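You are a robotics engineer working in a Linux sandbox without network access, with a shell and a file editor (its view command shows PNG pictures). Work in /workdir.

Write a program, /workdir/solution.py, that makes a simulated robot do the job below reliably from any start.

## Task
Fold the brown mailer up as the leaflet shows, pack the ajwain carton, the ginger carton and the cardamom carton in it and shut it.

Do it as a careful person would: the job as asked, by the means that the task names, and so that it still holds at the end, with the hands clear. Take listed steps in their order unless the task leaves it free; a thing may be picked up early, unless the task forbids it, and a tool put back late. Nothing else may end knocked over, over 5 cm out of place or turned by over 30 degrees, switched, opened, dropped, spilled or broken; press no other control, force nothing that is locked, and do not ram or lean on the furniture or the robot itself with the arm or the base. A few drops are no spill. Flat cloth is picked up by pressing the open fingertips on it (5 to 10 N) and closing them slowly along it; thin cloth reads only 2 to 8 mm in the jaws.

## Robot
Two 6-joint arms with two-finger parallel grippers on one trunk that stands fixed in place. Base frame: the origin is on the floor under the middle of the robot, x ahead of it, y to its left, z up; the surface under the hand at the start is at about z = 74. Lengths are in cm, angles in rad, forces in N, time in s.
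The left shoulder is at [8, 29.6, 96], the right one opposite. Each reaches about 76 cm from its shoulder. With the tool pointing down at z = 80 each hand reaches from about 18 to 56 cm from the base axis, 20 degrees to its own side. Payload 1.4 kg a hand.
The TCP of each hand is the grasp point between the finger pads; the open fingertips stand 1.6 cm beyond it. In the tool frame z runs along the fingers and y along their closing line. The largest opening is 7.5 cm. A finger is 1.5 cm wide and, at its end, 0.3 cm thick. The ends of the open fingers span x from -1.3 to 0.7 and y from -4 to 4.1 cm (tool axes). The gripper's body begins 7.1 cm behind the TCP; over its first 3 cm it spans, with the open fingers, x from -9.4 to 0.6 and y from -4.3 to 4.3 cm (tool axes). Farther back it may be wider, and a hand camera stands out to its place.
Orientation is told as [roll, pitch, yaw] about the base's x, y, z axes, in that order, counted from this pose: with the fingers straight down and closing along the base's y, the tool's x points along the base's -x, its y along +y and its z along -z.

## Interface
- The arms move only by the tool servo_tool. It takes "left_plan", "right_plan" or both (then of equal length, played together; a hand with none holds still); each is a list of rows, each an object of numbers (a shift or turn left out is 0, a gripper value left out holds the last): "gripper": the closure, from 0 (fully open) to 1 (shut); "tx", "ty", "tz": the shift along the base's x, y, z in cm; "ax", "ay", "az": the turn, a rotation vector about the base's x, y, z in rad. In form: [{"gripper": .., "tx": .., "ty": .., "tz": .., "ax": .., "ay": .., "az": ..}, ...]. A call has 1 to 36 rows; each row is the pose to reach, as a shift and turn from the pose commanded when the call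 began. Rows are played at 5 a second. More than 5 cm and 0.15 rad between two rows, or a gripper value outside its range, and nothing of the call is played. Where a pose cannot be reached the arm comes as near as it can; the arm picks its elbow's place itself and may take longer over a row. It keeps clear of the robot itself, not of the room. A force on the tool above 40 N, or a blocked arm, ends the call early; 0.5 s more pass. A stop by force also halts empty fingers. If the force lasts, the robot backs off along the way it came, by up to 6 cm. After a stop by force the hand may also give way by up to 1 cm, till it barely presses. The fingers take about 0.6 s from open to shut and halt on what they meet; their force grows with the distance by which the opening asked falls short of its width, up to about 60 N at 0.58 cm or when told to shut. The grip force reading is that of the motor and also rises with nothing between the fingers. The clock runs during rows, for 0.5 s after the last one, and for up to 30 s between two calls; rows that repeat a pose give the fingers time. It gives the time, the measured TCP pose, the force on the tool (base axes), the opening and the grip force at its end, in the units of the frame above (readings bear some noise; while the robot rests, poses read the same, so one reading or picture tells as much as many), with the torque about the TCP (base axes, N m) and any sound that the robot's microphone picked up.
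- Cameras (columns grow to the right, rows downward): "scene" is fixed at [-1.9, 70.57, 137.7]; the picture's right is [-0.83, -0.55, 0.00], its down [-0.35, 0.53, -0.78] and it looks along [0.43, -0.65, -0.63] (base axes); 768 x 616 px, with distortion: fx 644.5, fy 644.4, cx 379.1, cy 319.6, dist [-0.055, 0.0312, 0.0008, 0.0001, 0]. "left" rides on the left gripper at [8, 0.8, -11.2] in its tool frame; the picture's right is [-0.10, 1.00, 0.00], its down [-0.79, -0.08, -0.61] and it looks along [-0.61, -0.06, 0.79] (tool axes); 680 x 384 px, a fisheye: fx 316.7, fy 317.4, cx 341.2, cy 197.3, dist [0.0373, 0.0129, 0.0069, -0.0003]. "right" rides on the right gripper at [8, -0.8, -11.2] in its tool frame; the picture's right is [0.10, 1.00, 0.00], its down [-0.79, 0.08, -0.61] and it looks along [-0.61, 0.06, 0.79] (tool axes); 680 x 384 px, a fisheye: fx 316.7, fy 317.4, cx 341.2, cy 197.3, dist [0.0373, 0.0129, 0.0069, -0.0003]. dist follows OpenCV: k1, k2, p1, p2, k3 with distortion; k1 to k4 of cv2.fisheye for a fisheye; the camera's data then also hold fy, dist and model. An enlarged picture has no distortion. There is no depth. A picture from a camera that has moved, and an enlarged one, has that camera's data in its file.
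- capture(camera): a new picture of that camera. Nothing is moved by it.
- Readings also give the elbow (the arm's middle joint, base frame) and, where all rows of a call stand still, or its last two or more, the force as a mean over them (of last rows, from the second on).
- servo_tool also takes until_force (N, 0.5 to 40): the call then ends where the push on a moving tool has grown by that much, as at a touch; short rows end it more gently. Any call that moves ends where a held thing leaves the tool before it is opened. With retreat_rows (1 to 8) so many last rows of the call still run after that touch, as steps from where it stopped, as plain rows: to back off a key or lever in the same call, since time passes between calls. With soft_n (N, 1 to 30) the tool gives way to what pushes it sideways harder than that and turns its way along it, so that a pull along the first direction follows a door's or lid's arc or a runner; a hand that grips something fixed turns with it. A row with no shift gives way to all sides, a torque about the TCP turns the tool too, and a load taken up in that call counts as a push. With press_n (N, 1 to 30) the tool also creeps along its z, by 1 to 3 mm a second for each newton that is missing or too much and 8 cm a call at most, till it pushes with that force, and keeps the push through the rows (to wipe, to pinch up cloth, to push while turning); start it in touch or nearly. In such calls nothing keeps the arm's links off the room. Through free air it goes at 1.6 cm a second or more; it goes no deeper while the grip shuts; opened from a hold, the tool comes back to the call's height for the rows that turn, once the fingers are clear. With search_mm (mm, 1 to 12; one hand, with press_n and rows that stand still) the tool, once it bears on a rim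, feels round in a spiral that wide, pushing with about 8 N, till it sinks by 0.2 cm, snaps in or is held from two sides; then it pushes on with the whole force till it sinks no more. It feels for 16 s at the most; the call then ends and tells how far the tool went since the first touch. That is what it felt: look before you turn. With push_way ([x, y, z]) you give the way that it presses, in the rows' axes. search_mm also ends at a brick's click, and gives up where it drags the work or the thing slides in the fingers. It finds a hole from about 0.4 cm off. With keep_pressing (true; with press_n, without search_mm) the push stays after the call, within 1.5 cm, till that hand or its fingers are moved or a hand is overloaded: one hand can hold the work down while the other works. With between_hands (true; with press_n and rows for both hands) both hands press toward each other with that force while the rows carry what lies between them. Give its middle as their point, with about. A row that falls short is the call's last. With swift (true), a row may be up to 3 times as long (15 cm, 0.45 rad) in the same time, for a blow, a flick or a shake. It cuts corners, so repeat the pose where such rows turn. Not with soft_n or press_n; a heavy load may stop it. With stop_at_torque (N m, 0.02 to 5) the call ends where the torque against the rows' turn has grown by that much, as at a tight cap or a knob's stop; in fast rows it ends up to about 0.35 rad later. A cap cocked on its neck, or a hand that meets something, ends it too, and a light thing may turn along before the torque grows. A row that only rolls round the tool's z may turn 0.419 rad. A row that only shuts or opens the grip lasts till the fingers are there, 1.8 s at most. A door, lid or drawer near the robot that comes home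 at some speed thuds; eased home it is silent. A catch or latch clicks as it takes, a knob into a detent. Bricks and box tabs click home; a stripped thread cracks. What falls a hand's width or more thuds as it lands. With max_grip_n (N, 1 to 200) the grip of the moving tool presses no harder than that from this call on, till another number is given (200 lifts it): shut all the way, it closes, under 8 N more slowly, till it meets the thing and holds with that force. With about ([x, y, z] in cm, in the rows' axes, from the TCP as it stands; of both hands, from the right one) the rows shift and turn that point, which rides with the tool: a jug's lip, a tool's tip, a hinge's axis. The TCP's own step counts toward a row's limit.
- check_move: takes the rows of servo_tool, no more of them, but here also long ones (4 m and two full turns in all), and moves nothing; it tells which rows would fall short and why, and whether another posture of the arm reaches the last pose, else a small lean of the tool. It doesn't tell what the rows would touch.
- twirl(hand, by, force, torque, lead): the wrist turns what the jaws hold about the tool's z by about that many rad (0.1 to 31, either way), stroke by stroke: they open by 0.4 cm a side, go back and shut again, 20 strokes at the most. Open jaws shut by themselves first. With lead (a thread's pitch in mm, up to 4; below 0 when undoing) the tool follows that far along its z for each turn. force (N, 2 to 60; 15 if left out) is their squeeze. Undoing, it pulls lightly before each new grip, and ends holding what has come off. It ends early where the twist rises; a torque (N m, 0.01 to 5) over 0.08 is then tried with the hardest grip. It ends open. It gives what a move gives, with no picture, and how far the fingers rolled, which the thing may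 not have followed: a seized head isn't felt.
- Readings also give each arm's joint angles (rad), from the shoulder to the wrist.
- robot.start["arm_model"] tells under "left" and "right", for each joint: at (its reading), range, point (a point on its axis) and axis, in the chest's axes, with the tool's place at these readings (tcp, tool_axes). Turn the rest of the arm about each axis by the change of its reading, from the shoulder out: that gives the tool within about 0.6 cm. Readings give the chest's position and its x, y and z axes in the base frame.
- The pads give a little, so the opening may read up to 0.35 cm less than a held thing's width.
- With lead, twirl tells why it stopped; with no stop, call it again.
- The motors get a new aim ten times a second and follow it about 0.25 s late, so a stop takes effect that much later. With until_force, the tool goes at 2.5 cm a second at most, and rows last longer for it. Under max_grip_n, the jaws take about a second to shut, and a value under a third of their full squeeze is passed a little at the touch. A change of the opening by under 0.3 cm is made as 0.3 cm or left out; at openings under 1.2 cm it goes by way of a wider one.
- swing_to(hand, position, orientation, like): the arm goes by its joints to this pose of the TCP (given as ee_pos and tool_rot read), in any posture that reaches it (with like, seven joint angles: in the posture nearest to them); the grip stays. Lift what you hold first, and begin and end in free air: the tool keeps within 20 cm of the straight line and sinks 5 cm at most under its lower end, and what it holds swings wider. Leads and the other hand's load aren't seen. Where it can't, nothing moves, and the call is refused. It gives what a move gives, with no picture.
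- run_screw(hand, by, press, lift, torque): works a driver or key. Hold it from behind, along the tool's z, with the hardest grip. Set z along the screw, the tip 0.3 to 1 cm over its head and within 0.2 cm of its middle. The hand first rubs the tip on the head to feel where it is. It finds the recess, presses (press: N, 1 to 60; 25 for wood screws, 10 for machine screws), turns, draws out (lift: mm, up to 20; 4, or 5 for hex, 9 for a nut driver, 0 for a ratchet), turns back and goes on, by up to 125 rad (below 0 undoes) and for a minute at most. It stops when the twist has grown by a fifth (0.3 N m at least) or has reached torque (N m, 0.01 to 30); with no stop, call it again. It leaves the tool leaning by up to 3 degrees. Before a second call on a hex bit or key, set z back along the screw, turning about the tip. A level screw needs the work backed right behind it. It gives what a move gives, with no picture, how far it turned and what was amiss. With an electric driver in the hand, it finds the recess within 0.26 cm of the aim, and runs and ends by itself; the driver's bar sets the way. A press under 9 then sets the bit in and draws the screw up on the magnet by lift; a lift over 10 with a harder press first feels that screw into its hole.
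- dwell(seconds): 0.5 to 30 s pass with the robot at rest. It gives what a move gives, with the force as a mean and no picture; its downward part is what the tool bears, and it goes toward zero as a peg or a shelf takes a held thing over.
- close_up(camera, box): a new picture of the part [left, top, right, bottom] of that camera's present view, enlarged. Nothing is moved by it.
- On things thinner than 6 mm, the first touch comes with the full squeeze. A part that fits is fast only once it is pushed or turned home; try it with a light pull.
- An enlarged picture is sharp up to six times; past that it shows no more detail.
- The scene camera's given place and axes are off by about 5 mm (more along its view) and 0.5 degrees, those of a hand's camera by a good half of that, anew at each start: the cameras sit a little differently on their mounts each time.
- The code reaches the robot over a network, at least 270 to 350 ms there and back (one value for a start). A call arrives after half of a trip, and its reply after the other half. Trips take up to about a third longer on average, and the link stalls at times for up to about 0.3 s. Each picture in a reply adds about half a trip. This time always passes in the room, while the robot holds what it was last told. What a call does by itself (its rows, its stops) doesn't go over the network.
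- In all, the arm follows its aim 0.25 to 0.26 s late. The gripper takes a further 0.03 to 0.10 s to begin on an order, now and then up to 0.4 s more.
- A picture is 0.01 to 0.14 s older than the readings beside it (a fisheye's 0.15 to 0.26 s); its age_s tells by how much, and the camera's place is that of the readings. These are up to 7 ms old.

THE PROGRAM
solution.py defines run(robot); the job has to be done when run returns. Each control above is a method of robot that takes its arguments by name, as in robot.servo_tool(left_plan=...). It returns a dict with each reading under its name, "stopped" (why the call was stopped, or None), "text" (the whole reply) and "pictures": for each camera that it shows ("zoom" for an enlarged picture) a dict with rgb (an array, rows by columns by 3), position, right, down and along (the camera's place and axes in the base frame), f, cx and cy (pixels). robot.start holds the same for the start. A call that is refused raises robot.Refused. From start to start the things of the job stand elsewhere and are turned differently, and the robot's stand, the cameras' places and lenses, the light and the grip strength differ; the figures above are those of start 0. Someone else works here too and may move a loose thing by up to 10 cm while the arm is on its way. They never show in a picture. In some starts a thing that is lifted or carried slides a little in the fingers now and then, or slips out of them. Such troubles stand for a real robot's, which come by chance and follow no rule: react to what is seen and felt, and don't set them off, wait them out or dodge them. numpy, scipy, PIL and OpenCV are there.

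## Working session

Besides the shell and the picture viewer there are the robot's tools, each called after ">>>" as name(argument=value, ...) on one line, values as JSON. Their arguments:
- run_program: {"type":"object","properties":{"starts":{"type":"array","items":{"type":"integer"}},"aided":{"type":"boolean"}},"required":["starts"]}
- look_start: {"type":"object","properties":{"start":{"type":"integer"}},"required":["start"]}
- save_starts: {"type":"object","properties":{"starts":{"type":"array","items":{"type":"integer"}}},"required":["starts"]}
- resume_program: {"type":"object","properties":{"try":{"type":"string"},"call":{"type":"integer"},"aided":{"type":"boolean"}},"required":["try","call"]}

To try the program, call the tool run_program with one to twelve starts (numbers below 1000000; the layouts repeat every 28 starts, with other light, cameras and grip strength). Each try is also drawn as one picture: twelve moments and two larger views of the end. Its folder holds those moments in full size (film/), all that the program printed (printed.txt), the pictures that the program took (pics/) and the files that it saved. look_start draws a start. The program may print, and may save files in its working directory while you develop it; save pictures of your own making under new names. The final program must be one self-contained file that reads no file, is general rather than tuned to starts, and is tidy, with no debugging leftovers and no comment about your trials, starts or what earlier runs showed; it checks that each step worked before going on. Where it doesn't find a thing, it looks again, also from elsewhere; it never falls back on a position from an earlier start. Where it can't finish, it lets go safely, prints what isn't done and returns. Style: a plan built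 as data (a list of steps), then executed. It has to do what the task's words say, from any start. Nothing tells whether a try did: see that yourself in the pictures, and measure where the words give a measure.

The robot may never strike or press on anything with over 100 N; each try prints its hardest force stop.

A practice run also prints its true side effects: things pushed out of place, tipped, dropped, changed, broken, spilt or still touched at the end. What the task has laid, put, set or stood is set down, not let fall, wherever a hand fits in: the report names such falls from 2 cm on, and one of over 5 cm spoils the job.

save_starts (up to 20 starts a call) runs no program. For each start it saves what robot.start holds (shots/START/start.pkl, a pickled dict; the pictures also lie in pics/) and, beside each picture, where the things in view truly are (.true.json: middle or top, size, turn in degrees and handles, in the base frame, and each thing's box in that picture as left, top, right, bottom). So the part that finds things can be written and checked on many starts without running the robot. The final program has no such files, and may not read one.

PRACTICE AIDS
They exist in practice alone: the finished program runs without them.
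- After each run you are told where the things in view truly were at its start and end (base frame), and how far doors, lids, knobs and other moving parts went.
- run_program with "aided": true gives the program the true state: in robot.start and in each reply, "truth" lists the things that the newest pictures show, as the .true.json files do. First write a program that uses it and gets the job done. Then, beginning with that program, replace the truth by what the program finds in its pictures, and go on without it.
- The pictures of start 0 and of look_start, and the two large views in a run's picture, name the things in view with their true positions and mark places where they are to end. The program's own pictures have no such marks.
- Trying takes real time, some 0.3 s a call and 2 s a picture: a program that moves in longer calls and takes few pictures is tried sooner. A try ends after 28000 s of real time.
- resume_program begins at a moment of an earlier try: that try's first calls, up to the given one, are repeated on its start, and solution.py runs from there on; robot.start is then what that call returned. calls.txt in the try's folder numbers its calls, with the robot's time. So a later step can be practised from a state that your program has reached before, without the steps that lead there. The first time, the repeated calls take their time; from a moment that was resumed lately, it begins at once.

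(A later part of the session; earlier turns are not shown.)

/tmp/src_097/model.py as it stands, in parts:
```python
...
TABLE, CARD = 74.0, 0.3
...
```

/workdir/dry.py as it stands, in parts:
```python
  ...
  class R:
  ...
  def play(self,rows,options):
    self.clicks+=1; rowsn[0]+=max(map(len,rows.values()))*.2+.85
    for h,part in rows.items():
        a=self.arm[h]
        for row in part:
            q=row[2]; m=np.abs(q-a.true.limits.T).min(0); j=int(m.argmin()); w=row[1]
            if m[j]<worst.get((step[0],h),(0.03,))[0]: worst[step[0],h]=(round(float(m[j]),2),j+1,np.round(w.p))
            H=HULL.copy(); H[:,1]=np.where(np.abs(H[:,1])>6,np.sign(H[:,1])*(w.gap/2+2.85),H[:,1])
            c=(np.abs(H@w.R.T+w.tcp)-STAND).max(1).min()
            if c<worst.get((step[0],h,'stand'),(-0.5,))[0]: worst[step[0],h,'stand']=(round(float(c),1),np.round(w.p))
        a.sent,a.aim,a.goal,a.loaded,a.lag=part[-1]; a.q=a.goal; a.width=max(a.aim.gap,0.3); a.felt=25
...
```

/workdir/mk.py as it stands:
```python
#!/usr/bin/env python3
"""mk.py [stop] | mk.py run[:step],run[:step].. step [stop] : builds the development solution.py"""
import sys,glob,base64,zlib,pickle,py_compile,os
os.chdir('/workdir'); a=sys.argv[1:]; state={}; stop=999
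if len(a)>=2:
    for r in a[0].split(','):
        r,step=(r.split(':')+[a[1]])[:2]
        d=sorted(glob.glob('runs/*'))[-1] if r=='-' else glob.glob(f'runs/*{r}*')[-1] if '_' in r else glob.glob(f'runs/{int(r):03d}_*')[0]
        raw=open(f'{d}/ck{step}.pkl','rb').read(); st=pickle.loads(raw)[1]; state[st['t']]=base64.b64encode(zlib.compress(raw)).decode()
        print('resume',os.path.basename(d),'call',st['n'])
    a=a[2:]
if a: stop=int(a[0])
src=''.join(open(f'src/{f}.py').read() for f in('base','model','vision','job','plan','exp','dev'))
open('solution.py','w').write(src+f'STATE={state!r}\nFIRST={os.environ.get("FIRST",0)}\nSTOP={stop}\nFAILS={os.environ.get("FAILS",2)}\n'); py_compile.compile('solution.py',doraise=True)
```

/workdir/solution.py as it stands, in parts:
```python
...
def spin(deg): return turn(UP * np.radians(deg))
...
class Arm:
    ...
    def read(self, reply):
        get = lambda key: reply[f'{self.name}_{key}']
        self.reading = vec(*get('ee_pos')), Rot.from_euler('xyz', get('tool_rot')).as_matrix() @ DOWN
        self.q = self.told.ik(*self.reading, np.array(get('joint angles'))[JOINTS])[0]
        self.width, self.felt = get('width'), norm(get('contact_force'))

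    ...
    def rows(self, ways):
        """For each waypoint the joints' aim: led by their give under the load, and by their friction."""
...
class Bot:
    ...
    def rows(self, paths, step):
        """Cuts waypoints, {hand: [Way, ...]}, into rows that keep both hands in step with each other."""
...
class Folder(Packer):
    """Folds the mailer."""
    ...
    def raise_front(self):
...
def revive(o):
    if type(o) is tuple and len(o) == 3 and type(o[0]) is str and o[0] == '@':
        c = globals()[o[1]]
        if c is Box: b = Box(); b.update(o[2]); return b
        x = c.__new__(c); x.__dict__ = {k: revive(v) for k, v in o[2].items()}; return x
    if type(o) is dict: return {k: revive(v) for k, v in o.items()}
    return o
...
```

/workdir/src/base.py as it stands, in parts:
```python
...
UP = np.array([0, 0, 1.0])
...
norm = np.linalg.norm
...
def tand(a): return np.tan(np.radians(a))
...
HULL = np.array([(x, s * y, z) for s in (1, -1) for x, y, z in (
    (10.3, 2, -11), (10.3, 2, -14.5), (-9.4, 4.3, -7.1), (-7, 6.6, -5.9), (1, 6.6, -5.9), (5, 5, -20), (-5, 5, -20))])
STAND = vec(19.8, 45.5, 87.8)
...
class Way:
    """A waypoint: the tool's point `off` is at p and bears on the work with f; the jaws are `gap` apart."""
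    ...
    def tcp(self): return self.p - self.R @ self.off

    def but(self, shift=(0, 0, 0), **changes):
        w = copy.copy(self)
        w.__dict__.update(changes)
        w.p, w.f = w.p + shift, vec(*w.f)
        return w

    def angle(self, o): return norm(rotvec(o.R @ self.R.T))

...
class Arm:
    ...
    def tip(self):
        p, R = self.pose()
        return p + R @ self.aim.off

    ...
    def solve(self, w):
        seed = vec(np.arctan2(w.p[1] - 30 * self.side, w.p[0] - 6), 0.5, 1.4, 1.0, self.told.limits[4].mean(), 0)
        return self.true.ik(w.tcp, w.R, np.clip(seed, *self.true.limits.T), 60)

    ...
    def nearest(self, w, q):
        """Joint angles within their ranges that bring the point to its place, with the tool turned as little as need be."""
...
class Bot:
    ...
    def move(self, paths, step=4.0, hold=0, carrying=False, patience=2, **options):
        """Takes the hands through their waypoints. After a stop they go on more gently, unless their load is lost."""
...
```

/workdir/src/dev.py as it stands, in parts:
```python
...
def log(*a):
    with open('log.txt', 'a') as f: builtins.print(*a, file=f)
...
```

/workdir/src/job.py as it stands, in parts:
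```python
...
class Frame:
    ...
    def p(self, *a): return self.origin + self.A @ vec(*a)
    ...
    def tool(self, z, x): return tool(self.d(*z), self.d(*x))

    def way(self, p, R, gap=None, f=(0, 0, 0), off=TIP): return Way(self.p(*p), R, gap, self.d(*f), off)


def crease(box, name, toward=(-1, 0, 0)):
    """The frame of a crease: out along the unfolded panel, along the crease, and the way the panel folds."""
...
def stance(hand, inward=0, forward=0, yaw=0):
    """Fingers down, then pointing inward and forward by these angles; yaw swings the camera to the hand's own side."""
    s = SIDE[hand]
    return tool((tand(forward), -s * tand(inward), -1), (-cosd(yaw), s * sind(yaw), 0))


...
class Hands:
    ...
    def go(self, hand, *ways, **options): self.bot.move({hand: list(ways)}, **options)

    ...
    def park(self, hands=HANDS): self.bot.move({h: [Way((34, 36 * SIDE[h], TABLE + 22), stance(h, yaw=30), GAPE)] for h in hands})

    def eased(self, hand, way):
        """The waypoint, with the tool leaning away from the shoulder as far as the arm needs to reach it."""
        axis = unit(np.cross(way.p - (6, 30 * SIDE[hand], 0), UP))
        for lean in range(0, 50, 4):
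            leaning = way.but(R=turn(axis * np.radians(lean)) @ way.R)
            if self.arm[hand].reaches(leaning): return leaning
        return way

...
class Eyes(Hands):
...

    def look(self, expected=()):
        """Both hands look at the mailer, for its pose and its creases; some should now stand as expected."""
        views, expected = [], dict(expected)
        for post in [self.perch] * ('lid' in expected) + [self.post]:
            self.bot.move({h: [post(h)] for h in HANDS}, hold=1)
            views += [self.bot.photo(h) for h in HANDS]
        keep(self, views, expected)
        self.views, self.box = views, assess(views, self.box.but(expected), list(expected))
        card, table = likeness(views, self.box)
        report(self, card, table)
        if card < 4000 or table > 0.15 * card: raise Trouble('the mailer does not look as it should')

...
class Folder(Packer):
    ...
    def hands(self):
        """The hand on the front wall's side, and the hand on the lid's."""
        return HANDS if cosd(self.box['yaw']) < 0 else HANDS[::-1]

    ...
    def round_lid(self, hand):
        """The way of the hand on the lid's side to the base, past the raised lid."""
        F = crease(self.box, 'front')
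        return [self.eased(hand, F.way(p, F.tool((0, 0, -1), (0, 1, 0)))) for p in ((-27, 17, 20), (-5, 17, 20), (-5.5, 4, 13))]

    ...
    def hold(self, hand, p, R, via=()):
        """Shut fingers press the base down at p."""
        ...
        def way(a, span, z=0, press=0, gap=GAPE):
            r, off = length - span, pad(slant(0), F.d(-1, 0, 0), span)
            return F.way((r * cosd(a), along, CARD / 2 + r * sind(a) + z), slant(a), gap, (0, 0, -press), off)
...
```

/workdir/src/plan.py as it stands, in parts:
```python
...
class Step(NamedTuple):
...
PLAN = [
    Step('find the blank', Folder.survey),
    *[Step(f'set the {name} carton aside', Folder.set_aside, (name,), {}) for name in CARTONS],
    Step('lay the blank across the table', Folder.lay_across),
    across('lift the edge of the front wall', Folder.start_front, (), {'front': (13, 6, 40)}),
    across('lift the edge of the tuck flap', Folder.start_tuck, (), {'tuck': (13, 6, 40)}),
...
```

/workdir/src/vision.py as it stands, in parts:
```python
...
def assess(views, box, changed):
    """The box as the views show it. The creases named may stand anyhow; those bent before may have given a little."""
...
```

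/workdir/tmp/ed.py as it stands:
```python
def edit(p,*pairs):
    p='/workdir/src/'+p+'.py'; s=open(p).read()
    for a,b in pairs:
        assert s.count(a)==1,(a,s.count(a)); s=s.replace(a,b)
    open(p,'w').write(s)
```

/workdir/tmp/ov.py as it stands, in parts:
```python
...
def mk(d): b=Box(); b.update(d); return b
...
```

```bash
cd /workdir && cat > tmp/rows8.py <<'E'
import sys,pickle,os,numpy as np
src=open('/workdir/solution.py').read(); os.makedirs('/tmp/dry',exist_ok=True)
g={'__name__':'s'}; exec(compile(src,'solution.py','exec'),g); globals().update({k:v for k,v in g.items() if not k.startswith('__')})
def load(run,k):
    job,st,first=pickle.load(open(f'/workdir/runs/{run}/ck{k}.pkl','rb'))
    j=Folder.__new__(Folder); j.__dict__={k:revive(v) for k,v in job['job'].items()}
    b=Bot.__new__(Bot); b.reply=job['reply']; b.clicks=0; b.arm=j.arm={h:revive(a) for h,a in job['arm'].items()}; j.bot=b; j.load=None; j.views=[]
    return j
if __name__=='__main__':
  os.chdir('/tmp/dry'); np.set_printoptions(precision=2,suppress=True)
  j=load(sys.argv[1],8); n=[0]
  def play(self,rows,options):
    n[0]+=1
    for h,part in rows.items():
        a=self.arm[h]
        if n[0]==2:
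          for i,row in enumerate(part[-14:]):
            w=row[1]; print(len(part)-13+i,h,(w.p-j.box.origin)@spin(j.box['yaw']),'lean',round(np.degrees(np.arccos(-w.R[2,2]))),row[2])
          print(a.true.limits.T)
        a.sent,a.aim,a.goal,a.loaded,a.lag=part[-1]; a.q=a.goal; a.felt=25
    if n[0]==2: sys.exit()
  Bot.play=play
  j.raise_front()
E
python3 tmp/rows8.py 101_start41; python3 tmp/rows8.py 101_start34;python3 tmp/rows8.py 101_start37
```

```text
12 right [17.   17.68 20.15] lean 0 [0.6  0.13 1.74 1.18 1.56 0.3 ]
13 right [17.   14.02 20.15] lean 0 [0.71 0.19 1.68 1.18 1.56 0.41]
14 right [17.   10.35 20.15] lean 0 [0.8  0.25 1.6  1.2  1.56 0.51]
15 right [17.    6.68 20.15] lean 0 [0.89 0.33 1.49 1.22 1.56 0.6 ]
16 right [17.    3.02 20.15] lean 0 [0.97 0.43 1.37 1.26 1.56 0.67]
17 right [17.   -0.65 20.15] lean 0 [1.04 0.53 1.21 1.31 1.56 0.74]
18 right [13.75 -0.53 18.4 ] lean 0 [0.98 0.64 1.12 1.3  1.56 0.69]
19 right [10.5  -0.4  16.65] lean 0 [0.93 0.75 0.99 1.3  1.56 0.64]
20 right [ 7.25 -0.28 14.9 ] lean 0 [0.89 0.89 0.81 1.34 1.56 0.59]
21 right [ 4.   -0.15 13.15] lean 0 [0.85 1.1  0.51 1.45 1.56 0.55]
22 right [ 0.5   1.2  11.78] lean 4 [0.79 1.12 0.5  1.36 1.56 0.5 ]
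23 right [-3.    2.55 10.4 ] lean 8 [0.74 1.18 0.44 1.29 1.56 0.44]
24 right [-3.    2.55  6.4 ] lean 6 [0.74 1.24 0.48 1.23 1.56 0.44]
25 right [-3.    2.55  2.4 ] lean 4 [0.74 1.36 0.4  1.22 1.56 0.44]
[[-2.58 -1.54  0.03 -1.54  0.03 -2.06]
 [ 3.02  2.06  3.05  1.54  3.11  2.06]]
10 right [17.   17.68 20.15] lean 0 [0.5  0.26 1.6  1.21 1.53 0.12]
11 right [17.   14.02 20.15] lean 0 [0.6  0.28 1.57 1.22 1.53 0.23]
12 right [17.   10.35 20.15] lean 0 [0.7  0.31 1.53 1.23 1.53 0.33]
13 right [17.    6.68 20.15] lean 0 [0.8  0.35 1.47 1.24 1.52 0.43]
14 right [17.    3.02 20.15] lean 0 [0.89 0.41 1.39 1.27 1.52 0.52]
15 right [17.   -0.65 20.15] lean 0 [0.97 0.48 1.28 1.3  1.52 0.6 ]
16 right [13.75 -0.53 18.4 ] lean 1 [0.93 0.59 1.19 1.27 1.52 0.56]
17 right [10.5  -0.4  16.65] lean 2 [0.9  0.7  1.08 1.26 1.52 0.52]
18 right [ 7.25 -0.27 14.9 ] lean 3 [0.87 0.83 0.92 1.26 1.52 0.49]
19 right [ 4.   -0.15 13.15] lean 4 [0.84 0.99 0.69 1.31 1.52 0.47]
20 right [ 0.5   1.2  11.78] lean 8 [0.79 1.07 0.6  1.26 1.52 0.42]
21 right [-3.    2.55 10.4 ] lean 12 [0.75 1.18 0.44 1.24 1.52 0.38]
22 right [-3.    2.55  6.4 ] lean 10 [0.75 1.24 0.48 1.18 1.52 0.38]
23 right [-3.    2.55  2.4 ] lean 8 [0.75 1.36 0.4  1.17 1.52 0.38]
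[[-2.58 -1.54  0.03 -1.54  0.03 -2.06]
 [ 3.02  2.06  3.05  1.54  3.11  2.06]]
11 right [17.   17.68 20.15] lean 0 [0.53 0.27 1.61 1.26 1.54 0.24]
12 right [17.   14.02 20.15] lean 0 [0.63 0.3  1.55 1.27 1.54 0.34]
13 right [17.   10.35 20.15] lean 0 [0.73 0.36 1.48 1.29 1.54 0.44]
14 right [17.    6.68 20.15] lean 0 [0.82 0.42 1.38 1.32 1.54 0.52]
15 right [17.    3.02 20.15] lean 0 [0.9  0.51 1.26 1.35 1.54 0.6 ]
16 right [17.   -0.65 20.15] lean 0 [0.97 0.61 1.11 1.41 1.54 0.68]
17 right [13.75 -0.53 18.4 ] lean 2 [0.92 0.68 1.05 1.36 1.54 0.63]
18 right [10.5  -0.4  16.65] lean 4 [0.88 0.77 0.97 1.32 1.54 0.59]
19 right [ 7.25 -0.28 14.9 ] lean 6 [0.84 0.87 0.86 1.29 1.54 0.55]
20 right [ 4.   -0.15 13.15] lean 8 [0.81 0.99 0.71 1.28 1.53 0.52]
21 right [ 0.5   1.2  11.78] lean 12 [0.76 1.03 0.69 1.2  1.53 0.47]
22 right [-3.    2.55 10.4 ] lean 16 [0.71 1.09 0.63 1.12 1.53 0.42]
23 right [-3.    2.55  6.4 ] lean 14 [0.71 1.17 0.64 1.07 1.53 0.42]
24 right [-3.    2.55  2.4 ] lean 12 [0.71 1.27 0.59 1.05 1.53 0.42]
[[-2.58 -1.54  0.03 -1.54  0.03 -2.06]
 [ 3.02  2.06  3.05  1.54  3.11  2.06]]
```

View /workdir/runs/101_start41/pics/298_zoom.png

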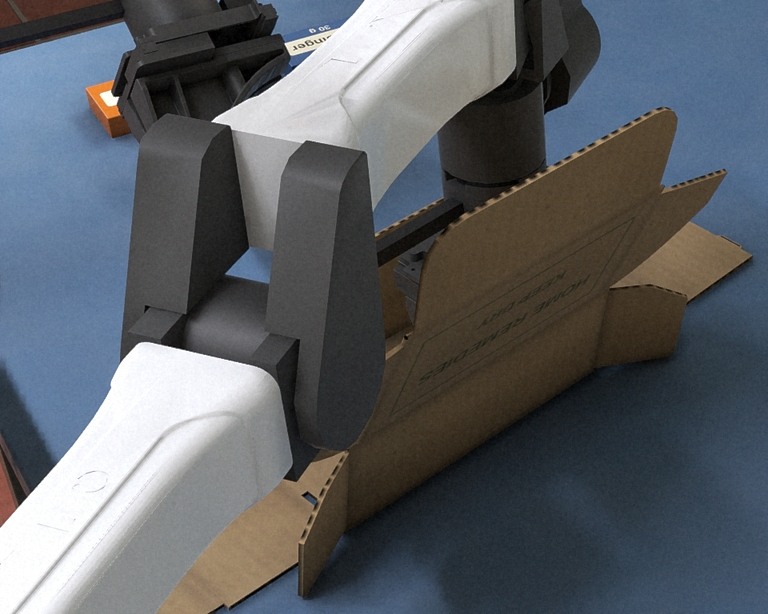

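```bash
cd /workdir && cat src/exp.py; cat > src/exp.py <<'E'

def probe(job):
    job.park(); arm = job.arm['right']
    for reach in (44, 46, 48, 49, 50, 51, 52):
        w = Way((8 + reach * .72, -29.6 + reach * .69, TABLE + 12), stance('right', 0, 0, -15), 0)
        q = arm.solve(w)[0]
        try:
            job.go('right', w); a = arm.tip() - w.p
            job.go('right', w.but(UP * -8)); b = arm.tip() - w.p + UP * 8
            job.go('right', w.but(UP * -8), hold=3); c = arm.tip() - w.p + UP * 8
            log(reach, round(q[2], 2), a, b, c, 'goal', np.round(arm.goal[2], 2), np.round(arm.q[2], 2))
            job.go('right', w)
        except Trouble as e: log(reach, e)
PLAN[:] = [Step('probe', probe)]
E
FAILS=0 ./mk.py
```

```text
(no output)
```

>>> run_program(starts=[41], aided=true)

```text
start 41: the program crashed; ended at 95 s after 67 calls; force stops 14, the hardest at 322 N; side effects: none; picture: runs/102_start41/film.png
truly, at the start (base frame, cm): brown mailer middle [36.2, 8.0, 74.1], turned 134.0 degrees; ajwain carton middle [34.5, 38.3, 74.8], turned -171.0 degrees; brown mailer inside top [36.0, 7.7, 74.3], turned 134.0 degrees; ginger carton middle [49.6, 32.3, 74.8], turned -144.0 degrees; cardamom carton middle [47.7, -33.5, 74.8], turned 0.0 degrees; brown mailer back wall middle [29.6, 1.5, 74.1], turned to -0.0 degrees (shut 90.0, open 0.0); brown mailer lid middle [23.1, -4.9, 74.1], turned to -0.0 degrees (shut 90.0, open 0.0); brown mailer left lid wing middle [31.1, -13.0, 74.1], turned to 0.0 degrees (shut 90.0, open 0.0); brown mailer left back ear middle [38.1, -7.0, 74.1], turned to 0.0 degrees (shut 90.0, open 0.0); brown mailer tuck flap middle [16.8, -11.0, 74.1], turned to -0.0 degrees (shut 90.0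, open 0.0); brown mailer right lid wing middle [15.1, 3.3, 74.1], turned to 0.0 degrees (shut 90.0, open 0.0); brown mailer right front ear middle [34.4, 23.0, 74.1], turned to -0.0 degrees (shut 90.0, open 0.0); brown mailer right back ear middle [21.3, 10.2, 74.1], turned to -0.0 degrees (shut 90.0, open 0.0); brown mailer right wall top middle [24.0, 20.5, 74.1], turned to 0.0 degrees (shut 90.0, open 0.0); brown mailer right outer wall middle [26.8, 17.7, 74.1], turned to -0.0 degrees (shut 90.0, open 0.0); brown mailer right inner wall middle [21.3, 23.3, 74.1], turned to 0.0 degrees (shut 90.0, open 0.0)
truly, at the end (base frame, cm): brown mailer middle [36.6, 8.4, 74.1], turned 135.0 degrees; ajwain carton middle [34.5, 38.3, 74.8], turned -171.0 degrees; brown mailer inside top [36.3, 8.1, 74.3], turned 135.0 degrees; ginger carton middle [49.6, 32.3, 74.8], turned -144.0 degrees; cardamom carton middle [47.7, -33.5, 74.8], turned 0.0 degrees; brown mailer right front ear middle [34.6, 23.3, 74.2], turned to 0.0 degrees (shut 90.0, open 0.0); brown mailer right inner wall middle [21.5, 23.5, 74.1], turned to -0.0 degrees (shut 90.0, open 0.0); brown mailer right wall top middle [24.3, 20.8, 74.1], turned to 0.0 degrees (shut 90.0, open 0.0); brown mailer right outer wall middle [27.1, 17.9, 74.1], turned to -0.0 degrees (shut 90.0, open 0.0); brown mailer front wall middle [43.2, 14.9, 74.2], turned to 0.0 degrees (shut 90.0, open 0.0); brown mailer left lid wing middle [31.7, -12.7, 74.2], turned to 0.0 degrees (shut 90.0, open 0.0); brown mailer right back ear middle [21.7, 10.4, 74.2], turned to 0.0 degrees (shut 90.0, open 0.0); brown mailer left back ear middle [38.6, -6.6, 74.2], turned to 0.0 degrees (shut 90.0, open 0.0); brown mailer tuck flap middle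 [17.4, -10.8, 74.2], turned to -0.0 degrees (shut 90.0, open 0.0); brown mailer back wall middle [30.0, 1.8, 74.2], turned to 0.0 degrees (shut 90.0, open 0.0); brown mailer left inner wall middle [51.7, -6.8, 74.2], turned to -0.0 degrees (shut 90.0, open 0.0)
truly, parts that move: brown mailer back wall turns from 90 (shut) to 0 (open) degrees: -0 at the start, -0 to 0.1 on the way, 0 at the end; brown mailer lid turns from 90 (shut) to 0 (open) degrees: -0 at the start, -0.2 to -0 on the way, -0 at the end; brown mailer left lid wing turns from 90 (shut) to 0 (open) degrees: 0 at the start, 0 to 0 on the way, 0 at the end; brown mailer left back ear turns from 90 (shut) to 0 (open) degrees: 0 at the start, 0 to 0 on the way, 0 at the end; brown mailer tuck flap turns from 90 (shut) to 0 (open) degrees: -0 at the start, -0 to -0 on the way, -0 at the end; brown mailer right lid wing turns from 90 (shut) to 0 (open) degrees: 0 at the start, 0 to 0 on the way, 0 at the end; brown mailer right front ear turns from 90 (shut) to 0 (open) degrees: -0 at the start, -0 to -0 on the way, 0 at the end; brown mailer right back ear turns from 90 (shut) to 0 (open) degrees: -0 at the start, -0 to -0 on the way, 0 at the end
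Traceback (most recent call last):
  File "solution.py", line 1597, in run
    snap(job)
    ~~~~^^^^^
  File "solution.py", line 1568, in snap
    v = View(ST['scene']); P = job.box.origin + UP * 7 if P is None else P; u = v.pixel(P); s = rad * v.lens['f'] / norm(P - v.at)
                               ^^^^^^^^^^^^^^
AttributeError: 'NoneType' object has no attribute 'origin'
```

```bash
cd /workdir && cut -c1-200 runs/102_start41/log.txt; cat runs/102_start41/printed.txt | head
```

```text
[0] probe call 0 t=0
44 0.93 [0.1 0.1 0.5] [ 0.1 -0.1  0.3] [ 0.  -0.   0.2] goal 1.13 1.13
44 a move was refused: row 1 steps farther than a row can; nothing moved
46 0.66 [ 0.5  0.1 -0.1] [0.2 0.2 0.1] [-0.2 -0.1  0. ] goal 0.93 0.95
48 0.15 [4.6 3.8 0.5] [-0.3 -0.1 -1.4] [-0.1 -0.  -0.6] goal 0.65 0.64
  eased 0.0 4
STOP stopped in row 1 (right hand): the force on the tool passed its limit at 40 N (the readings are from after the stop); the commande
  eased 0.0 3
  eased 0.0 4
49 0.03 [ 0.1 -0.1  0.5] [ 0.2  0.  -0.1] [1.7 1.3 0.7] goal 0.35 0.39
  eased 0.0 4
STOP stopped in row 2 (right hand): the force on the tool passed its limit at 40 N (the readings are from after the stop); the commande
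  eased 0.0 4
STOP stopped in row 3 (right hand): the force on the tool passed its limit at 40 N (the readings are from after the stop); the commande
  eased 0.0 3
  eased 0.0 4
STOP stopped in row 3 (right hand): the force on the tool passed its limit at 40 N (the readings are from after the stop); the commande
49 a move ended early: stopped in row 3 (right hand): the force on the tool passed its limit at 40 N (the readings are from after the stop); the commanded pose is now the measured one
  eased 0.0 6
STOP stopped in row 2 (right hand): the force on the tool passed its limit at 40 N (the readings are from after the stop); the commande
  eased 0.0 4
  eased 0.0 5
  eased 0.0 6
  eased 0.0 4
50 0.04 [0.7 0.4 0.5] [0.5 0.4 0.8] [1.2 0.9 2.1] goal 0.24 0.29
  eased 0.0 4
  eased 0.0 6
STOP stopped in row 2 (right hand): the arm was blocked; the commanded pose is now the measured one
  eased 0.0 3
  eased 0.0 5
  eased 0.0 6
STOP stopped in row 4 (right hand): the force on the tool passed its limit at 40 N (the readings are from after the stop); the commande
  eased 0.0 4
  eased 0.0 5
  eased 0.0 6
STOP stopped in row 3 (right hand): the force on the tool passed its limit at 40 N (the readings are from after the stop); the commande
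50 a move ended early: stopped in row 3 (right hand): the force on the tool passed its limit at 40 N (the readings are from after the stop); the commanded pose is now the measured one
  eased 0.0 3
  eased 0.0 8
STOP stopped in row 2 (right hand): the force on the tool passed its limit at 40 N (the readings are from after the stop); the commande
  eased 0.0 4
  eased 0.0 8
  eased 0.0 6
  eased 0.0 4
STOP stopped in row 2 (right hand): the force on the tool passed its limit at 60 N (the readings are from after the stop); the commande
  eased 0.0 4
STOP stopped in row 2 (right hand): the force on the tool passed its limit at 40 N (the readings are from after the stop); the commande
  eased 0.0 4
STOP stopped in row 3 (right hand): the force on the tool passed its limit at 40 N (the readings are from after the stop); the commande
51 a move ended early: stopped in row 3 (right hand): the force on the tool passed its limit at 40 N (the readings are from after the stop); the commanded pose is now the measured one
  eased 0.0 6
  eased 0.0 10
  eased 0.0 8
  eased 0.0 6
STOP stopped in row 2 (right hand): the force on the tool passed its limit at 322 N (the readings are from after the stop); the command
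  eased 0.0 6
STOP stopped in row 2 (right hand): the force on the tool passed its limit at 40 N (the readings are from after the stop); the commande
  eased 0.0 5
  eased 0.0 6
STOP stopped in row 3 (right hand): the force on the tool passed its limit at 40 N (the readings are from after the stop); the commande
52 a move ended early: stopped in row 3 (right hand): the force on the tool passed its limit at 40 N (the readings are from after the stop); the commanded pose is now the measured one
  end
DONE
Traceback (most recent call last):
  File "solution.py", line 1597, in run
    snap(job)
    ~~~~^^^^^
  File "solution.py", line 1568, in snap
    v = View(ST['scene']); P = job.box.origin + UP * 7 if P is None else P; u = v.pixel(P); s = rad * v.lens['f'] / norm(P - v.at)
```

View /workdir/runs/102_start41/film.png

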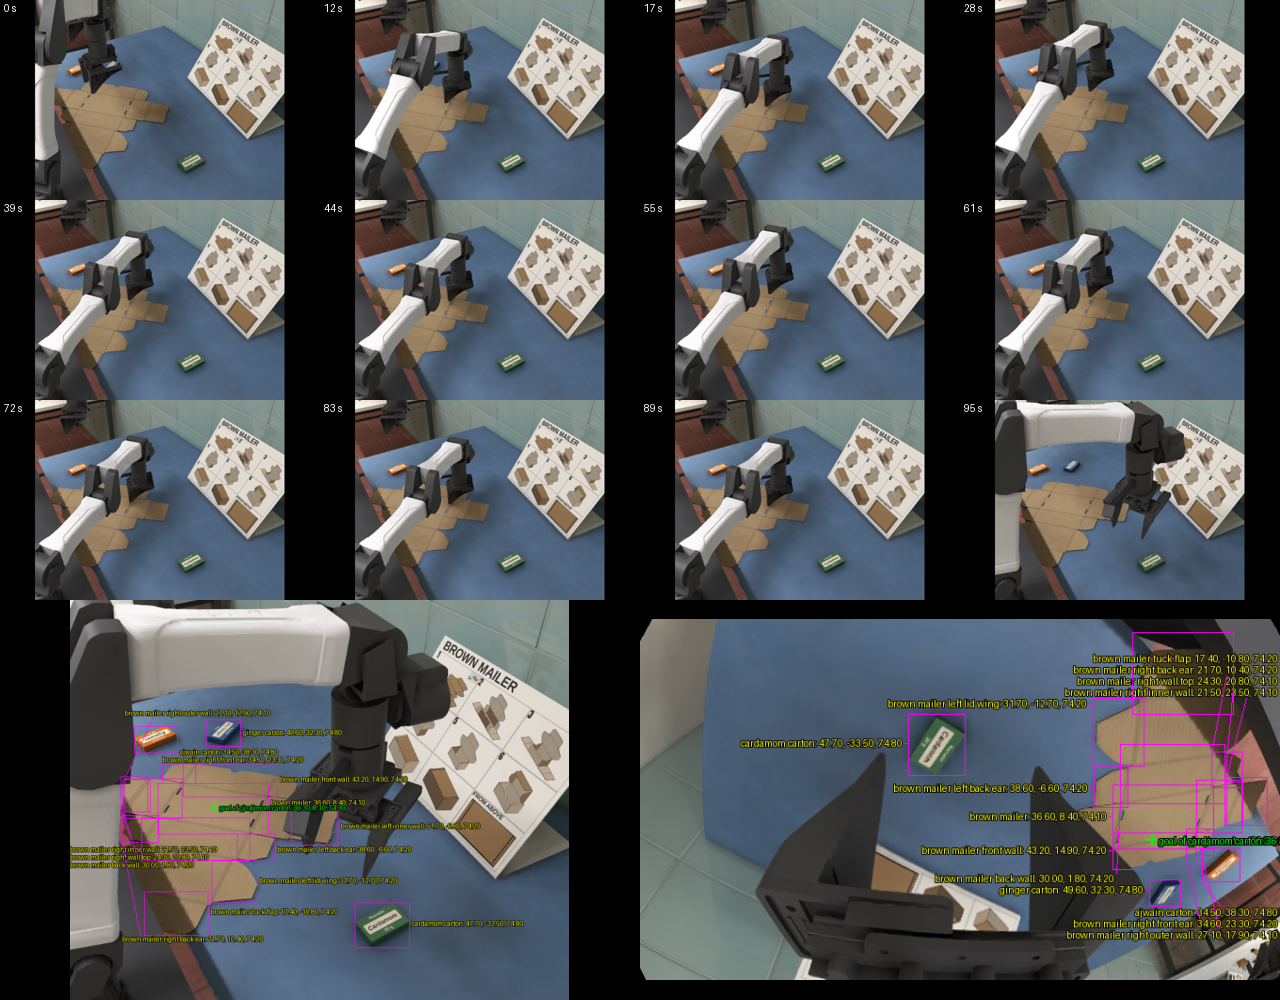

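```bash
cd /workdir && echo > src/exp.py && FAILS=7 ./mk.py && python3 - <<'E'
s=open('dry.py').read()
s=s.replace("            H=HULL.copy()","            if min(q[2],row[3][2])<worst.get((step[0],h,'elbow'),(float(os.environ.get('ELB',0.6)),))[0]: worst[step[0],h,'elbow']=(round(float(min(q[2],row[3][2])),2),np.round(w.p))\n            H=HULL.copy()")
open('dry.py','w').write(s)
E
cat dryall.sh; (ELB=0.75 ./dry.py $(seq 0 2 27) > tmp/d0.txt 2>&1 &  ELB=0.75 ./dry.py $(seq 1 2 27) > tmp/d1.txt 2>&1; wait); cat tmp/d0.txt tmp/d1.txt | grep elbow | sed 's/array//; s/[(),\x27]//g' | awk '{k=$1" "$2; n[k]++; if(!(k in m)||$4<m[k]){m[k]=$4; l[k]=$0}} END{for(k in n) print n[k], l[k]}' | sort -k2n
```

```text
#!/bin/bash
cd /workdir; ./dry.py $(seq 0 13) > tmp/d1.txt 2>&1 & ./dry.py $(seq 14 27) > tmp/d2.txt 2>&1; wait; cat tmp/d1.txt tmp/d2.txt | grep -v "(.24., .right.) (0.01" | grep -v -E "last 27 [0-9]+s( [a-z]{3}\[[ 0-9-]*\])* $" | cut -c1-170
4     2 left elbow 0.6 [50. 46. 78.] 
1     3 right elbow 0.61 [ 54. -43.  78.] 
3     4 right elbow 0.24 [48.  4. 84.] 
1     7 right elbow 0.73 [ 52. -25.  83.] 
13     8 right elbow 0.44 [45.  6. 76.] 
15     8 left elbow 0.43 [45. -6. 76.] 
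13     9 right elbow 0.65 [37.  6. 87.]
15     9 left elbow 0.65 [37. -6. 87.]
1     20 left elbow 0.71 [51. 50. 85.]
```

```bash
cd /workdir && cp tmp/d0.txt tmp/old0.txt && cp tmp/d1.txt tmp/old1.txt && python3 - <<'E'
import sys; sys.path.insert(0,'tmp'); from ed import edit
edit('base',
("FLEX = 0.08 ","BENT = 0.75                                      # least angle of the elbow; a straighter arm does not keep to its path\nFLEX = 0.08 "),
("""        return miss < 0.05 and np.abs(q - self.true.limits.T).min() > margin and not (np.abs(HULL @ w.R.T + w.tcp) < STAND).all(1).any()""",
"""        free = np.abs(q - self.true.limits.T).min() > margin and q[2] > BENT + margin
        return miss < 0.05 and free and not (np.abs(HULL @ w.R.T + w.tcp) < STAND).all(1).any()"""),
("""        low, high = self.true.limits.T + [[0.015], [-0.015]]
""","""        low, high = self.true.limits.T + [[0.015], [-0.015]]
        low[2] = BENT
"""),
("if miss > 0.1: goal = self.nearest(w, goal)","if miss > 0.1 or goal[2] < BENT: goal = self.nearest(w, goal)"),
("""                n = max(max(norm(w.tcp - now[h].tcp) / step + norm(w.f - now[h].f) / 4, now[h].angle(w) / 0.12, 1) for h, w in stage.items())
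                n = int(np.ceil(n - 1e-6))
""","""                n = int(np.ceil(max(now[h].rows_to(w, step) for h, w in stage.items()) - 1e-6))
"""),
("""    def toward(self, o, t):""","""    def rows_to(self, o, step):
        \"\"\"How many rows the move takes; toward the table it goes slowly.\"\"\"
        sinking = (self.tcp[2] - o.tcp[2]) * (o.p[2] < TABLE + 10)
        return max(norm(o.tcp - self.tcp) / step + norm(o.f - self.f) / 4, self.angle(o) / 0.12, sinking / 2, 1)

    def toward(self, o, t):"""),
("DOWN = np.diag","TABLE = 74.0\nDOWN = np.diag"))
edit('model',("TABLE, CARD = 74.0, 0.3","CARD = 0.3"))
edit('job',("paths[h] = [Way(p, posture(h, p, b), 0, f) for p, b, f in zip(P, stages, pull)]","paths[h] = [self.eased(h, Way(p, posture(h, p), 0, f)) for p, f in zip(P, pull)]"),
("self.bot.move({h: [p[0].but(UP * z, f=(0, 0, 0)) for z in (10, 2)] for h, p in paths.items()})","self.bot.move({h: [self.eased(h, p[0].but(UP * z, f=(0, 0, 0))) for z in (10, 2)] for h, p in paths.items()})"),
("lambda h, p, b: stance(h, 12,","lambda h, p: stance(h, 12,"))
E
FAILS=7 ./mk.py; (ELB=0.74 ./dry.py $(seq 0 2 27) > tmp/d0.txt 2>&1 &  ELB=0.74 ./dry.py $(seq 1 2 27) > tmp/d1.txt 2>&1; wait); diff <(cat tmp/old0.txt tmp/old1.txt | grep -v -E "^    " | sed 's/ [0-9]*s / /') <(cat tmp/d0.txt tmp/d1.txt | grep -v -E "^    "| sed 's/ [0-9]*s / /'); cat tmp/d0.txt tmp/d1.txt | grep -E "^    " | cut -c1-40 | sort | uniq -c | head -20; grep last tmp/d0.txt | head -3;  grep last tmp/old0.txt | head -3
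```

```text
1,3c1,3
< 0 last 26 ajw[42 46] gin[54 46] car[ 38 -46] 
< 2 last 26 gin[40 46] car[ 44 -43] 
< 4 last 26 ajw[38 46] gin[50 46] car[ 54 -43] 
---
> 0 last 26 ajw[42 46] gin[54 46] car[ 38 -46]
> 2 last 26 draw ginger gin[40 46] car[ 44 -43]
> 4 last 26 ajw[38 46] gin[50 46] car[ 54 -43]
5,10c5,10
< 8 last 26 ajw[54 46] gin[36 46] car[ 38 -43] 
< 10 last 26 ajw[38 46] car[ 54 -49] 
< 12 last 26 ajw[38 46] gin[50 46] 
< 14 last 26 ajw[38 46] gin[52 46] car[ 54 -46] 
< 16 last 26 ajw[48 46] gin[36 49] 
< 18 last 26 ajw[38 46] gin[50 46] car[ 54 -46] 
---
> 8 last 26 ajw[54 46] gin[36 46] car[ 38 -43]
> 10 last 26 ajw[38 46] car[ 54 -49]
> 12 last 26 ajw[38 46] gin[50 46]
> 14 last 26 ajw[38 46] gin[52 46] car[ 54 -46]
> 16 last 26 ajw[48 46] gin[36 49]
> 18 last 26 ajw[38 46] gin[50 46] car[ 54 -46]
12,13c12,13
< 22 last 26 ajw[38 46] gin[50 46] car[ 36 -46] 
< 24 last 26 car[ 36 -46] 
---
> 22 last 26 ajw[38 46] gin[50 46] car[ 36 -46]
> 24 last 26 car[ 36 -46]
15c15
< 1 last 26 ajw[36 46] car[ 54 -46] 
---
> 1 last 26 ajw[36 46] car[ 54 -46]
17,24c17,24
< 5 last 26 ajw[36 46] gin[54 46] car[ 38 -46] 
< 7 last 26 draw ajwain ajw[48 46] gin[36 46] draw cardamom car[ 38 -46] 
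< 9 last 26 ajw[38 46] gin[50 46] car[ 38 -46] 
< 11 last 26 gin[54 46] car[ 54 -46] 
< 13 last 26 ajw[38 46] gin[54 46] car[ 40 -46] 
< 15 last 26 car[ 54 -46] 
< 17 last 26 ajw[38 46] car[ 38 -46] 
< 19 last 26 gin[54 46] car[ 38 -46] 
---
> 5 last 26 ajw[36 46] gin[54 46] car[ 38 -46]
> 7 last 26 draw ajwain ajw[48 46] gin[36 46] draw cardamom car[ 38 -46]
> 9 last 26 ajw[38 46] gin[50 46] car[ 38 -46]
> 11 last 26 gin[54 46] car[ 54 -46]
> 13 last 26 ajw[38 46] gin[54 46] car[ 40 -46]
> 15 last 26 car[ 54 -46]
> 17 last 26 ajw[38 46] car[ 38 -46]
> 19 last 26 gin[54 46] car[ 38 -46]
26,28c26,28
< 23 last 26 ajw[54 46] gin[36 49] 
< 25 last 26 ajw[36 49] car[ 36 -46] 
< 27 last 26 ajw[46 46] gin[36 43] car[ 36 -46] 
---
> 23 last 26 ajw[54 46] gin[36 49]
> 25 last 26 ajw[36 49] car[ 36 -46]
> 27 last 26 ajw[46 46] gin[36 43] car[ 36 -46]
      1     ('1', 'left', 'stand') (-0.9, array(
      1     ('20', 'left', 'stand') (-0.7, array
      1     ('22', 'right', 'stand') (-0.6, arra
      1     ('3', 'right', 'stand') (-1.1, array
      1     ('4', 'left', 'stand') (-1.2, array(
      1     ('7', 'right') (0.02, 4, array([ 49.
      1     ('8', 'left', 'stand') (-1.0, array(
      1     ('8', 'right', 'stand') (-0.8, array
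0 last 26 953s ajw[42 46] gin[54 46] car[ 38 -46]
2 last 26 933s draw ginger gin[40 46] car[ 44 -43]
4 last 26 942s ajw[38 46] gin[50 46] car[ 54 -43]
0 last 26 926s ajw[42 46] gin[54 46] car[ 38 -46] 
2 last 26 910s gin[40 46] car[ 44 -43] 
4 last 26 929s ajw[38 46] gin[50 46] car[ 54 -43] 
```

```bash
cd /workdir && grep -h -E "'stand'" tmp/old0.txt tmp/old1.txt | cut -c1-70; echo; grep -h -E "'stand'" tmp/d0.txt tmp/d1.txt | cut -c1-70; cat > tmp/t1.py <<'E'
import sys; sys.path.insert(0,'tmp')
from rows8 import *
np.set_printoptions(precision=2,suppress=True)
for run in ('101_start41','101_start34','101_start29','101_start37'):
    j=load(run,8); hand,holder=j.hands(); F=crease(j.box,'front')
    for along in (-3,-1):
      print(run,along,[[round(float(j.arm[holder].solve(F.way((-8.2,along,z),F.tool((0,-tand(l),-1),(0,1,0))))[0][2]),2) for z in (0,2,10)] for l in (0,10,16,22)])
E
python3 tmp/t1.py
```

```text
    ('3', 'right', 'stand') (-1.1, array([ 24., -45.,  79.])) 
    ('4', 'left', 'stand') (-1.2, array([24.,  3., 74.])) 
    ('8', 'right', 'stand') (-0.7, array([ 32., -19.,  75.])) 
    ('8', 'left', 'stand') (-0.8, array([32., 19., 75.])) 
    ('1', 'left', 'stand') (-0.9, array([23., 34., 79.])) 
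    ('20', 'left', 'stand') (-0.7, array([33., 41., 78.]))
    ('22', 'right', 'stand') (-0.6, array([ 32., -33.,  78.]))

    ('3', 'right', 'stand') (-1.1, array([ 24., -45.,  79.])) 
    ('4', 'left', 'stand') (-1.2, array([24.,  3., 74.]))
    ('8', 'right', 'stand') (-0.8, array([ 32., -19.,  77.]))
    ('8', 'left', 'stand') (-1.0, array([32., 19., 77.]))
    ('1', 'left', 'stand') (-0.9, array([23., 34., 79.])) 
    ('20', 'left', 'stand') (-0.7, array([33., 41., 78.]))
    ('22', 'right', 'stand') (-0.6, array([ 32., -33.,  78.]))
101_start41 -3 [[0.04, 0.03, 0.43], [0.85, 0.82, 0.55], [1.09, 1.07, 0.9], [1.28, 1.27, 1.12]]
101_start41 -1 [[0.47, 0.41, 0.07], [1.03, 1.01, 0.82], [1.23, 1.21, 1.06], [1.4, 1.39, 1.25]]
101_start34 -3 [[0.03, 0.03, 0.6], [0.65, 0.6, 0.13], [0.99, 0.97, 0.76], [1.23, 1.21, 1.05]]
101_start34 -1 [[0.07, 0.03, 0.55], [0.92, 0.89, 0.64], [1.17, 1.15, 0.98], [1.37, 1.35, 1.21]]
101_start29 -3 [[0.05, 0.03, 0.03], [0.66, 0.62, 0.28], [0.98, 0.96, 0.75], [1.2, 1.18, 1.04]]
101_start29 -1 [[0.4, 0.07, 0.03], [0.91, 0.88, 0.65], [1.15, 1.13, 0.96], [1.33, 1.32, 1.19]]
101_start37 -3 [[0.03, 0.03, 0.6], [0.23, 0.23, 0.43], [0.82, 0.79, 0.49], [1.08, 1.06, 0.9]]
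101_start37 -1 [[0.03, 0.03, 0.57], [0.72, 0.69, 0.23], [1.02, 1.0, 0.81], [1.23, 1.22, 1.07]]
```

```bash
cd /workdir && python3 - <<'E'
import sys; sys.path.insert(0,'tmp'); from ed import edit
edit('job',
("self.hold(holder, F.p(-8.2, -3, 0), F.tool((0, 0, -1), (0, 1, 0)), self.round_lid(holder))","self.hold(holder, F.p(-8.2, -2, 0), F.tool((-tand(2), -tand(20), -1), (0, 1, 0)), self.round_lid(holder))"),
("        way = Way(p + UP * 0.25, R, 0)\n        way = self.eased(hand, way)\n","        way = self.eased(hand, Way(p + UP * 0.25, R, 0))\n"),
("[self.eased(hand, F.way(p, F.tool((0, 0, -1), (0, 1, 0)))) for p in ((-27, 17, 20), (-5, 17, 20), (-5.5, 4, 13))]",
 "[self.eased(hand, F.way(p, F.tool((0, -tand(lean), -1), (0, 1, 0)))) for *p, lean in ((-27, 17, 20, 0), (-5, 17, 20, 0), (-5.5, 4, 13, 12))]"),
)
E
cat tmp/ov.py | head -30; cat tmp/pk.py; ls tmp | tr '\n' ' '
```

```text
# ov.py run look[,look] : overlay of estimate (red) and truth (green)
import sys,pickle,glob
exec(''.join(open(f'/workdir/src/{f}.py').read() for f in('base','model','vision')))
def load(f):
    d=pickle.load(open(f,'rb')); vs=[]
    for w in d['views']:
        v=View.__new__(View); v.at,v.axes,v.lens=w['at'],w['axes'],w['lens']; v.rgb=cv2.imdecode(w['png'],1); v.kinds=is_card(v.rgb),is_table(v.rgb); vs.append(v)
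    return d,vs
def mk(d): b=Box(); b.update(d); return b
if __name__=='__main__':
  rows=[]
  for n in sys.argv[2].split(','):
    d,vs=load(glob.glob(f'runs/{sys.argv[1]}*/look{int(n):02d}.pkl')[0]); row=[]
    for v in vs:
        im=(255*(v.rgb[...,::-1]/255.)**0.75).astype('u1').copy()
        if d['true']:
            c,_=cv2.findContours(silhouette(v,mk(d['true'])).astype('u1'),0,1); cv2.drawContours(im,c,-1,(0,255,0),1)
        row.append(im)
    rows.append(np.hstack(row))
  cv2.imwrite('tmp/a.jpg',np.vstack(rows))
import pickle,sys,os,numpy as np,cv2
g={'__name__':'s'}; exec(open('/workdir/solution.py').read(),g)
for f in sys.argv[1:]:
    d=pickle.load(open(f,'rb')); b=g['Box'](); b.update(d['box']); o=f[-22:]
    for v in d['views']:
        V=g['View'].__new__(g['View']); V.at,V.axes,V.lens=v['at'],v['axes'],v['lens']; V.rgb=cv2.imdecode(v['png'],1); V.kinds=g['is_card'](V.rgb),g['is_table'](V.rgb)
        for n in g['CARTONS']:
            p=g['find_carton'](V,n,74.3)
            if p is not None: o+=f" {n[:3]}{np.round(((np.r_[p[:2],74]-b.origin)@g['spin'](b['yaw']))[:2],1)}"
        o+=' |'
    print(o)
a.jpg cal1.py cal2.py car.py col.py col2.py d0.txt d1.txt d2.txt ed.py film.png fitk.py fr.py g.py geo.py job_old.py lay.py lk.py m0.jpg m1.jpg mont.py mz.py o.py o2.py old0.txt old1.txt ortho.png ortho.py ov.py pk.py r.py r1.py rows8.py t.py t1.py t2.py t3.py t4.py 
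```

```bash
cd /workdir && cat > tmp/ev.py <<'E'
# ev.py key runs.. : re-assess saved looks whose expected has key
import sys,glob; sys.path.insert(0,'tmp')
from ov import *
import ov
key=sys.argv[1]
for f in sorted(f for r in sys.argv[2:] for f in glob.glob(f'runs/{r}*/look*.pkl')):
    d=pickle.load(open(f,'rb'))
    if not d['true'] or not any(re.fullmatch(key,k) for k in d['expected']): continue
    d,vs=load(f); b=assess(vs,mk(d['box']).but(d['expected']),list(d['expected']))
    print(f[5:-4].replace('_start',':').replace('/look',' '),' '.join(f"{''.join(w[0] for w in k.split())}{b[k]:.0f}/{d['true'][k]:.0f}" for k in d['expected']),flush=True)
E
python3 - <<'E'
import sys; sys.path.insert(0,'tmp'); from ed import edit
edit('vision',("        for name in free:\n            options","        for name in sorted(free, key=lambda name: first and not name.endswith('ear')):\n            options"))
E
(python3 tmp/ev.py '(left|right) (front|back) ear' 101_start41 > tmp/e0.txt & python3 tmp/ev.py 'front|back' 101_start2 101_start3 101_start44 101_start47 098 > tmp/e1.txt; wait); cat tmp/e0.txt; cat tmp/e1.txt | awk '{printf "%s | ", $0} NR%3==0{print ""}'
```

```text
101:41 10 b87/92 lbe-27/-35 rbe-35/-35
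101:41 11 f85/86 lfe-10/-11 rfe-10/-11
101:41 12 f116/86 lfe-23/-11 rfe-21/-11
101:41 13 f115/86 lfe-23/-11 rfe-21/-11
101:41 14 f89/89 lfe-20/-20 rfe-19/-20
101:41 16 lfe90/89
101:41 17 lbe87/90
101:41 18 rfe89/88
101:41 19 rbe88/92
098:0 06 f12/13 | 098:0 08 b90/92 lbe-38/-38 rbe-27/-38 | 098:0 09 f89/89 lfe-20/-21 rfe-22/-21 | 
098:0 17 b83/87 | 098:12 05 f11/12 | 098:12 07 b90/86 lbe-17/-15 rbe-16/-15 | 
098:12 08 f90/89 lfe-19/-20 rfe-20/-20 | 098:12 16 b85/84 | 098:21 05 f9/10 | 
098:21 07 b92/92 lbe-36/-36 rbe-28/-36 | 098:21 08 f90/89 lfe-19/-20 rfe-20/-20 | 098:21 16 b90/89 | 
098:5 07 f10/12 | 098:5 09 b91/92 lbe-29/-38 rbe-37/-38 | 098:5 10 f90/90 lfe-24/-25 rfe-25/-25 | 
098:5 18 b87/87 | 101:29 07 f10/11 | 101:29 09 b89/94 lbe-40/-40 rbe-27/-40 | 
101:29 10 f89/88 lfe-17/-16 rfe-16/-16 | 101:29 18 b88/88 | 101:31 06 f12/13 | 
101:31 08 b92/93 lbe-27/-39 rbe-39/-39 | 101:31 09 f89/90 lfe-26/-26 rfe-25/-26 | 101:31 17 b84/87 | 
101:32 07 f12/13 | 101:32 09 b93/94 lbe-26/-42 rbe-42/-42 | 101:32 10 f91/90 lfe-27/-27 rfe-27/-27 | 
101:32 18 b89/89 | 101:34 07 f12/12 | 101:34 09 b93/87 lbe-17/-17 rbe-19/-17 | 
101:34 10 f88/89 lfe-21/-21 rfe-19/-21 | 101:36 06 f11/12 | 101:36 08 b92/92 lbe-27/-38 rbe-38/-38 | 
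101:36 09 f88/89 lfe-17/-17 rfe-17/-17 | 101:36 17 b88/88 | 101:37 05 f10/12 | 
101:37 07 b92/92 lbe-26/-35 rbe-34/-35 | 101:37 08 f88/87 lfe-14/-13 rfe-13/-13 | 101:37 16 b88/88 | 
101:44 07 f10/12 | 101:44 09 b92/92 lbe-36/-36 rbe-26/-36 | 101:44 10 f90/90 lfe-26/-27 rfe-28/-27 | 
101:44 18 b88/88 | 101:47 05 f10/11 | 101:47 07 b94/93 lbe-37/-37 rbe-26/-37 | 
101:47 08 f88/86 lfe-15/-12 rfe-13/-12 | 101:47 16 b86/88 | 
```

```bash
cd /workdir && for d in runs/098_* runs/101_*; do grep -h "^  over" $d/log.txt | python3 -c "
import sys,re
o=[]
for l in sys.stdin:
    m=re.findall(r'\|[lr] (-?\d+\.?\d*),(-?\d+\.?\d*),(-?\d+\.?\d*)(?: e(\S+))?',l)
    o+=[(x[3] or '-')+' z'+x[2] for x in m if abs(float(x[1]))>2.5]
print('$(basename $d)',*o,sep='  ')"; done; python3 - <<'E'
import json,glob
xs=[]
for f in glob.glob('/workdir/shots/*/pics/*scene.true.json'):
    for t in json.load(open(f))['things']:
        if 'leaf' in t['name']: xs.append(t['centre'])
print(len(xs), xs[:5])
E
```

```text
098_start0  0.3,-0.6,-0.3 z1.8  - z2.1  -0.1,-0.7,-0.3 z1.8  0.0,0.5,0.2 z2.3
098_start12  -0.1,-0.6,-0.4 z1.7  - z2.1  0.0,-0.7,-0.4 z1.7  - z2.2
098_start21  0.1,-0.6,-0.3 z1.8  -0.1,0.4,0.1 z2.2  0.1,-0.5,-0.3 z1.8  0.1,0.5,0.2 z2.3
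098_start5  0.1,-0.6,-0.3 z1.8  - z2.1  0.1,-0.6,-0.4 z1.7  0.1,0.5,0.1 z2.2
101_start29  0.0,-0.5,-0.3 z1.8  - z2.0  0.0,-0.7,-0.3 z1.8  -0.2,0.4,0.1 z2.2
101_start31  0,-0.7,-0.3 z1.8  - z2.0  0,-0.6,-0.3 z1.8  0.1,0.6,0.2 z2.3
101_start32  0.2,-0.6,-0.3 z1.8  - z2.2  0.2,-0.6,-0.4 z1.7  0.2,0.5,0.2 z2.3
101_start34  -0.5,-1.1,-0.7 z1.4  -0.1,0.5,0.0 z2.1  -0.1,-0.5,-0.3 z1.8  - z2.1
101_start36  -0.1,-0.6,-0.3 z1.8  -0.2,0.4,0.1 z2.2  0,-0.6,-0.4 z1.7  0.1,0.5,0.2 z2.3
101_start37  0.0,-0.7,-0.3 z1.8  - z2.1  0.1,-0.6,-0.4 z1.7  0.0,0.5,0.1 z2.2
101_start41  0.1,-0.5,-0.3 z1.8  - z2.1  0.0,-0.7,-0.3 z1.8  - z2.2
101_start44  0.1,-0.6,-0.2 z1.9  - z2.2  0.1,-0.7,-0.3 z1.8  0,0.4,0.2 z2.3
101_start47  -0.1,-0.7,-0.2 z1.9  - z2.2  0.0,-0.6,-0.4 z1.7  0.0,0.4,0.1 z2.2
101_start54  0.1,-0.5,-0.2 z1.9  - z2.1  0.0,-0.7,-0.3 z1.8  0.1,0.5,0.2 z2.3
0 []
```

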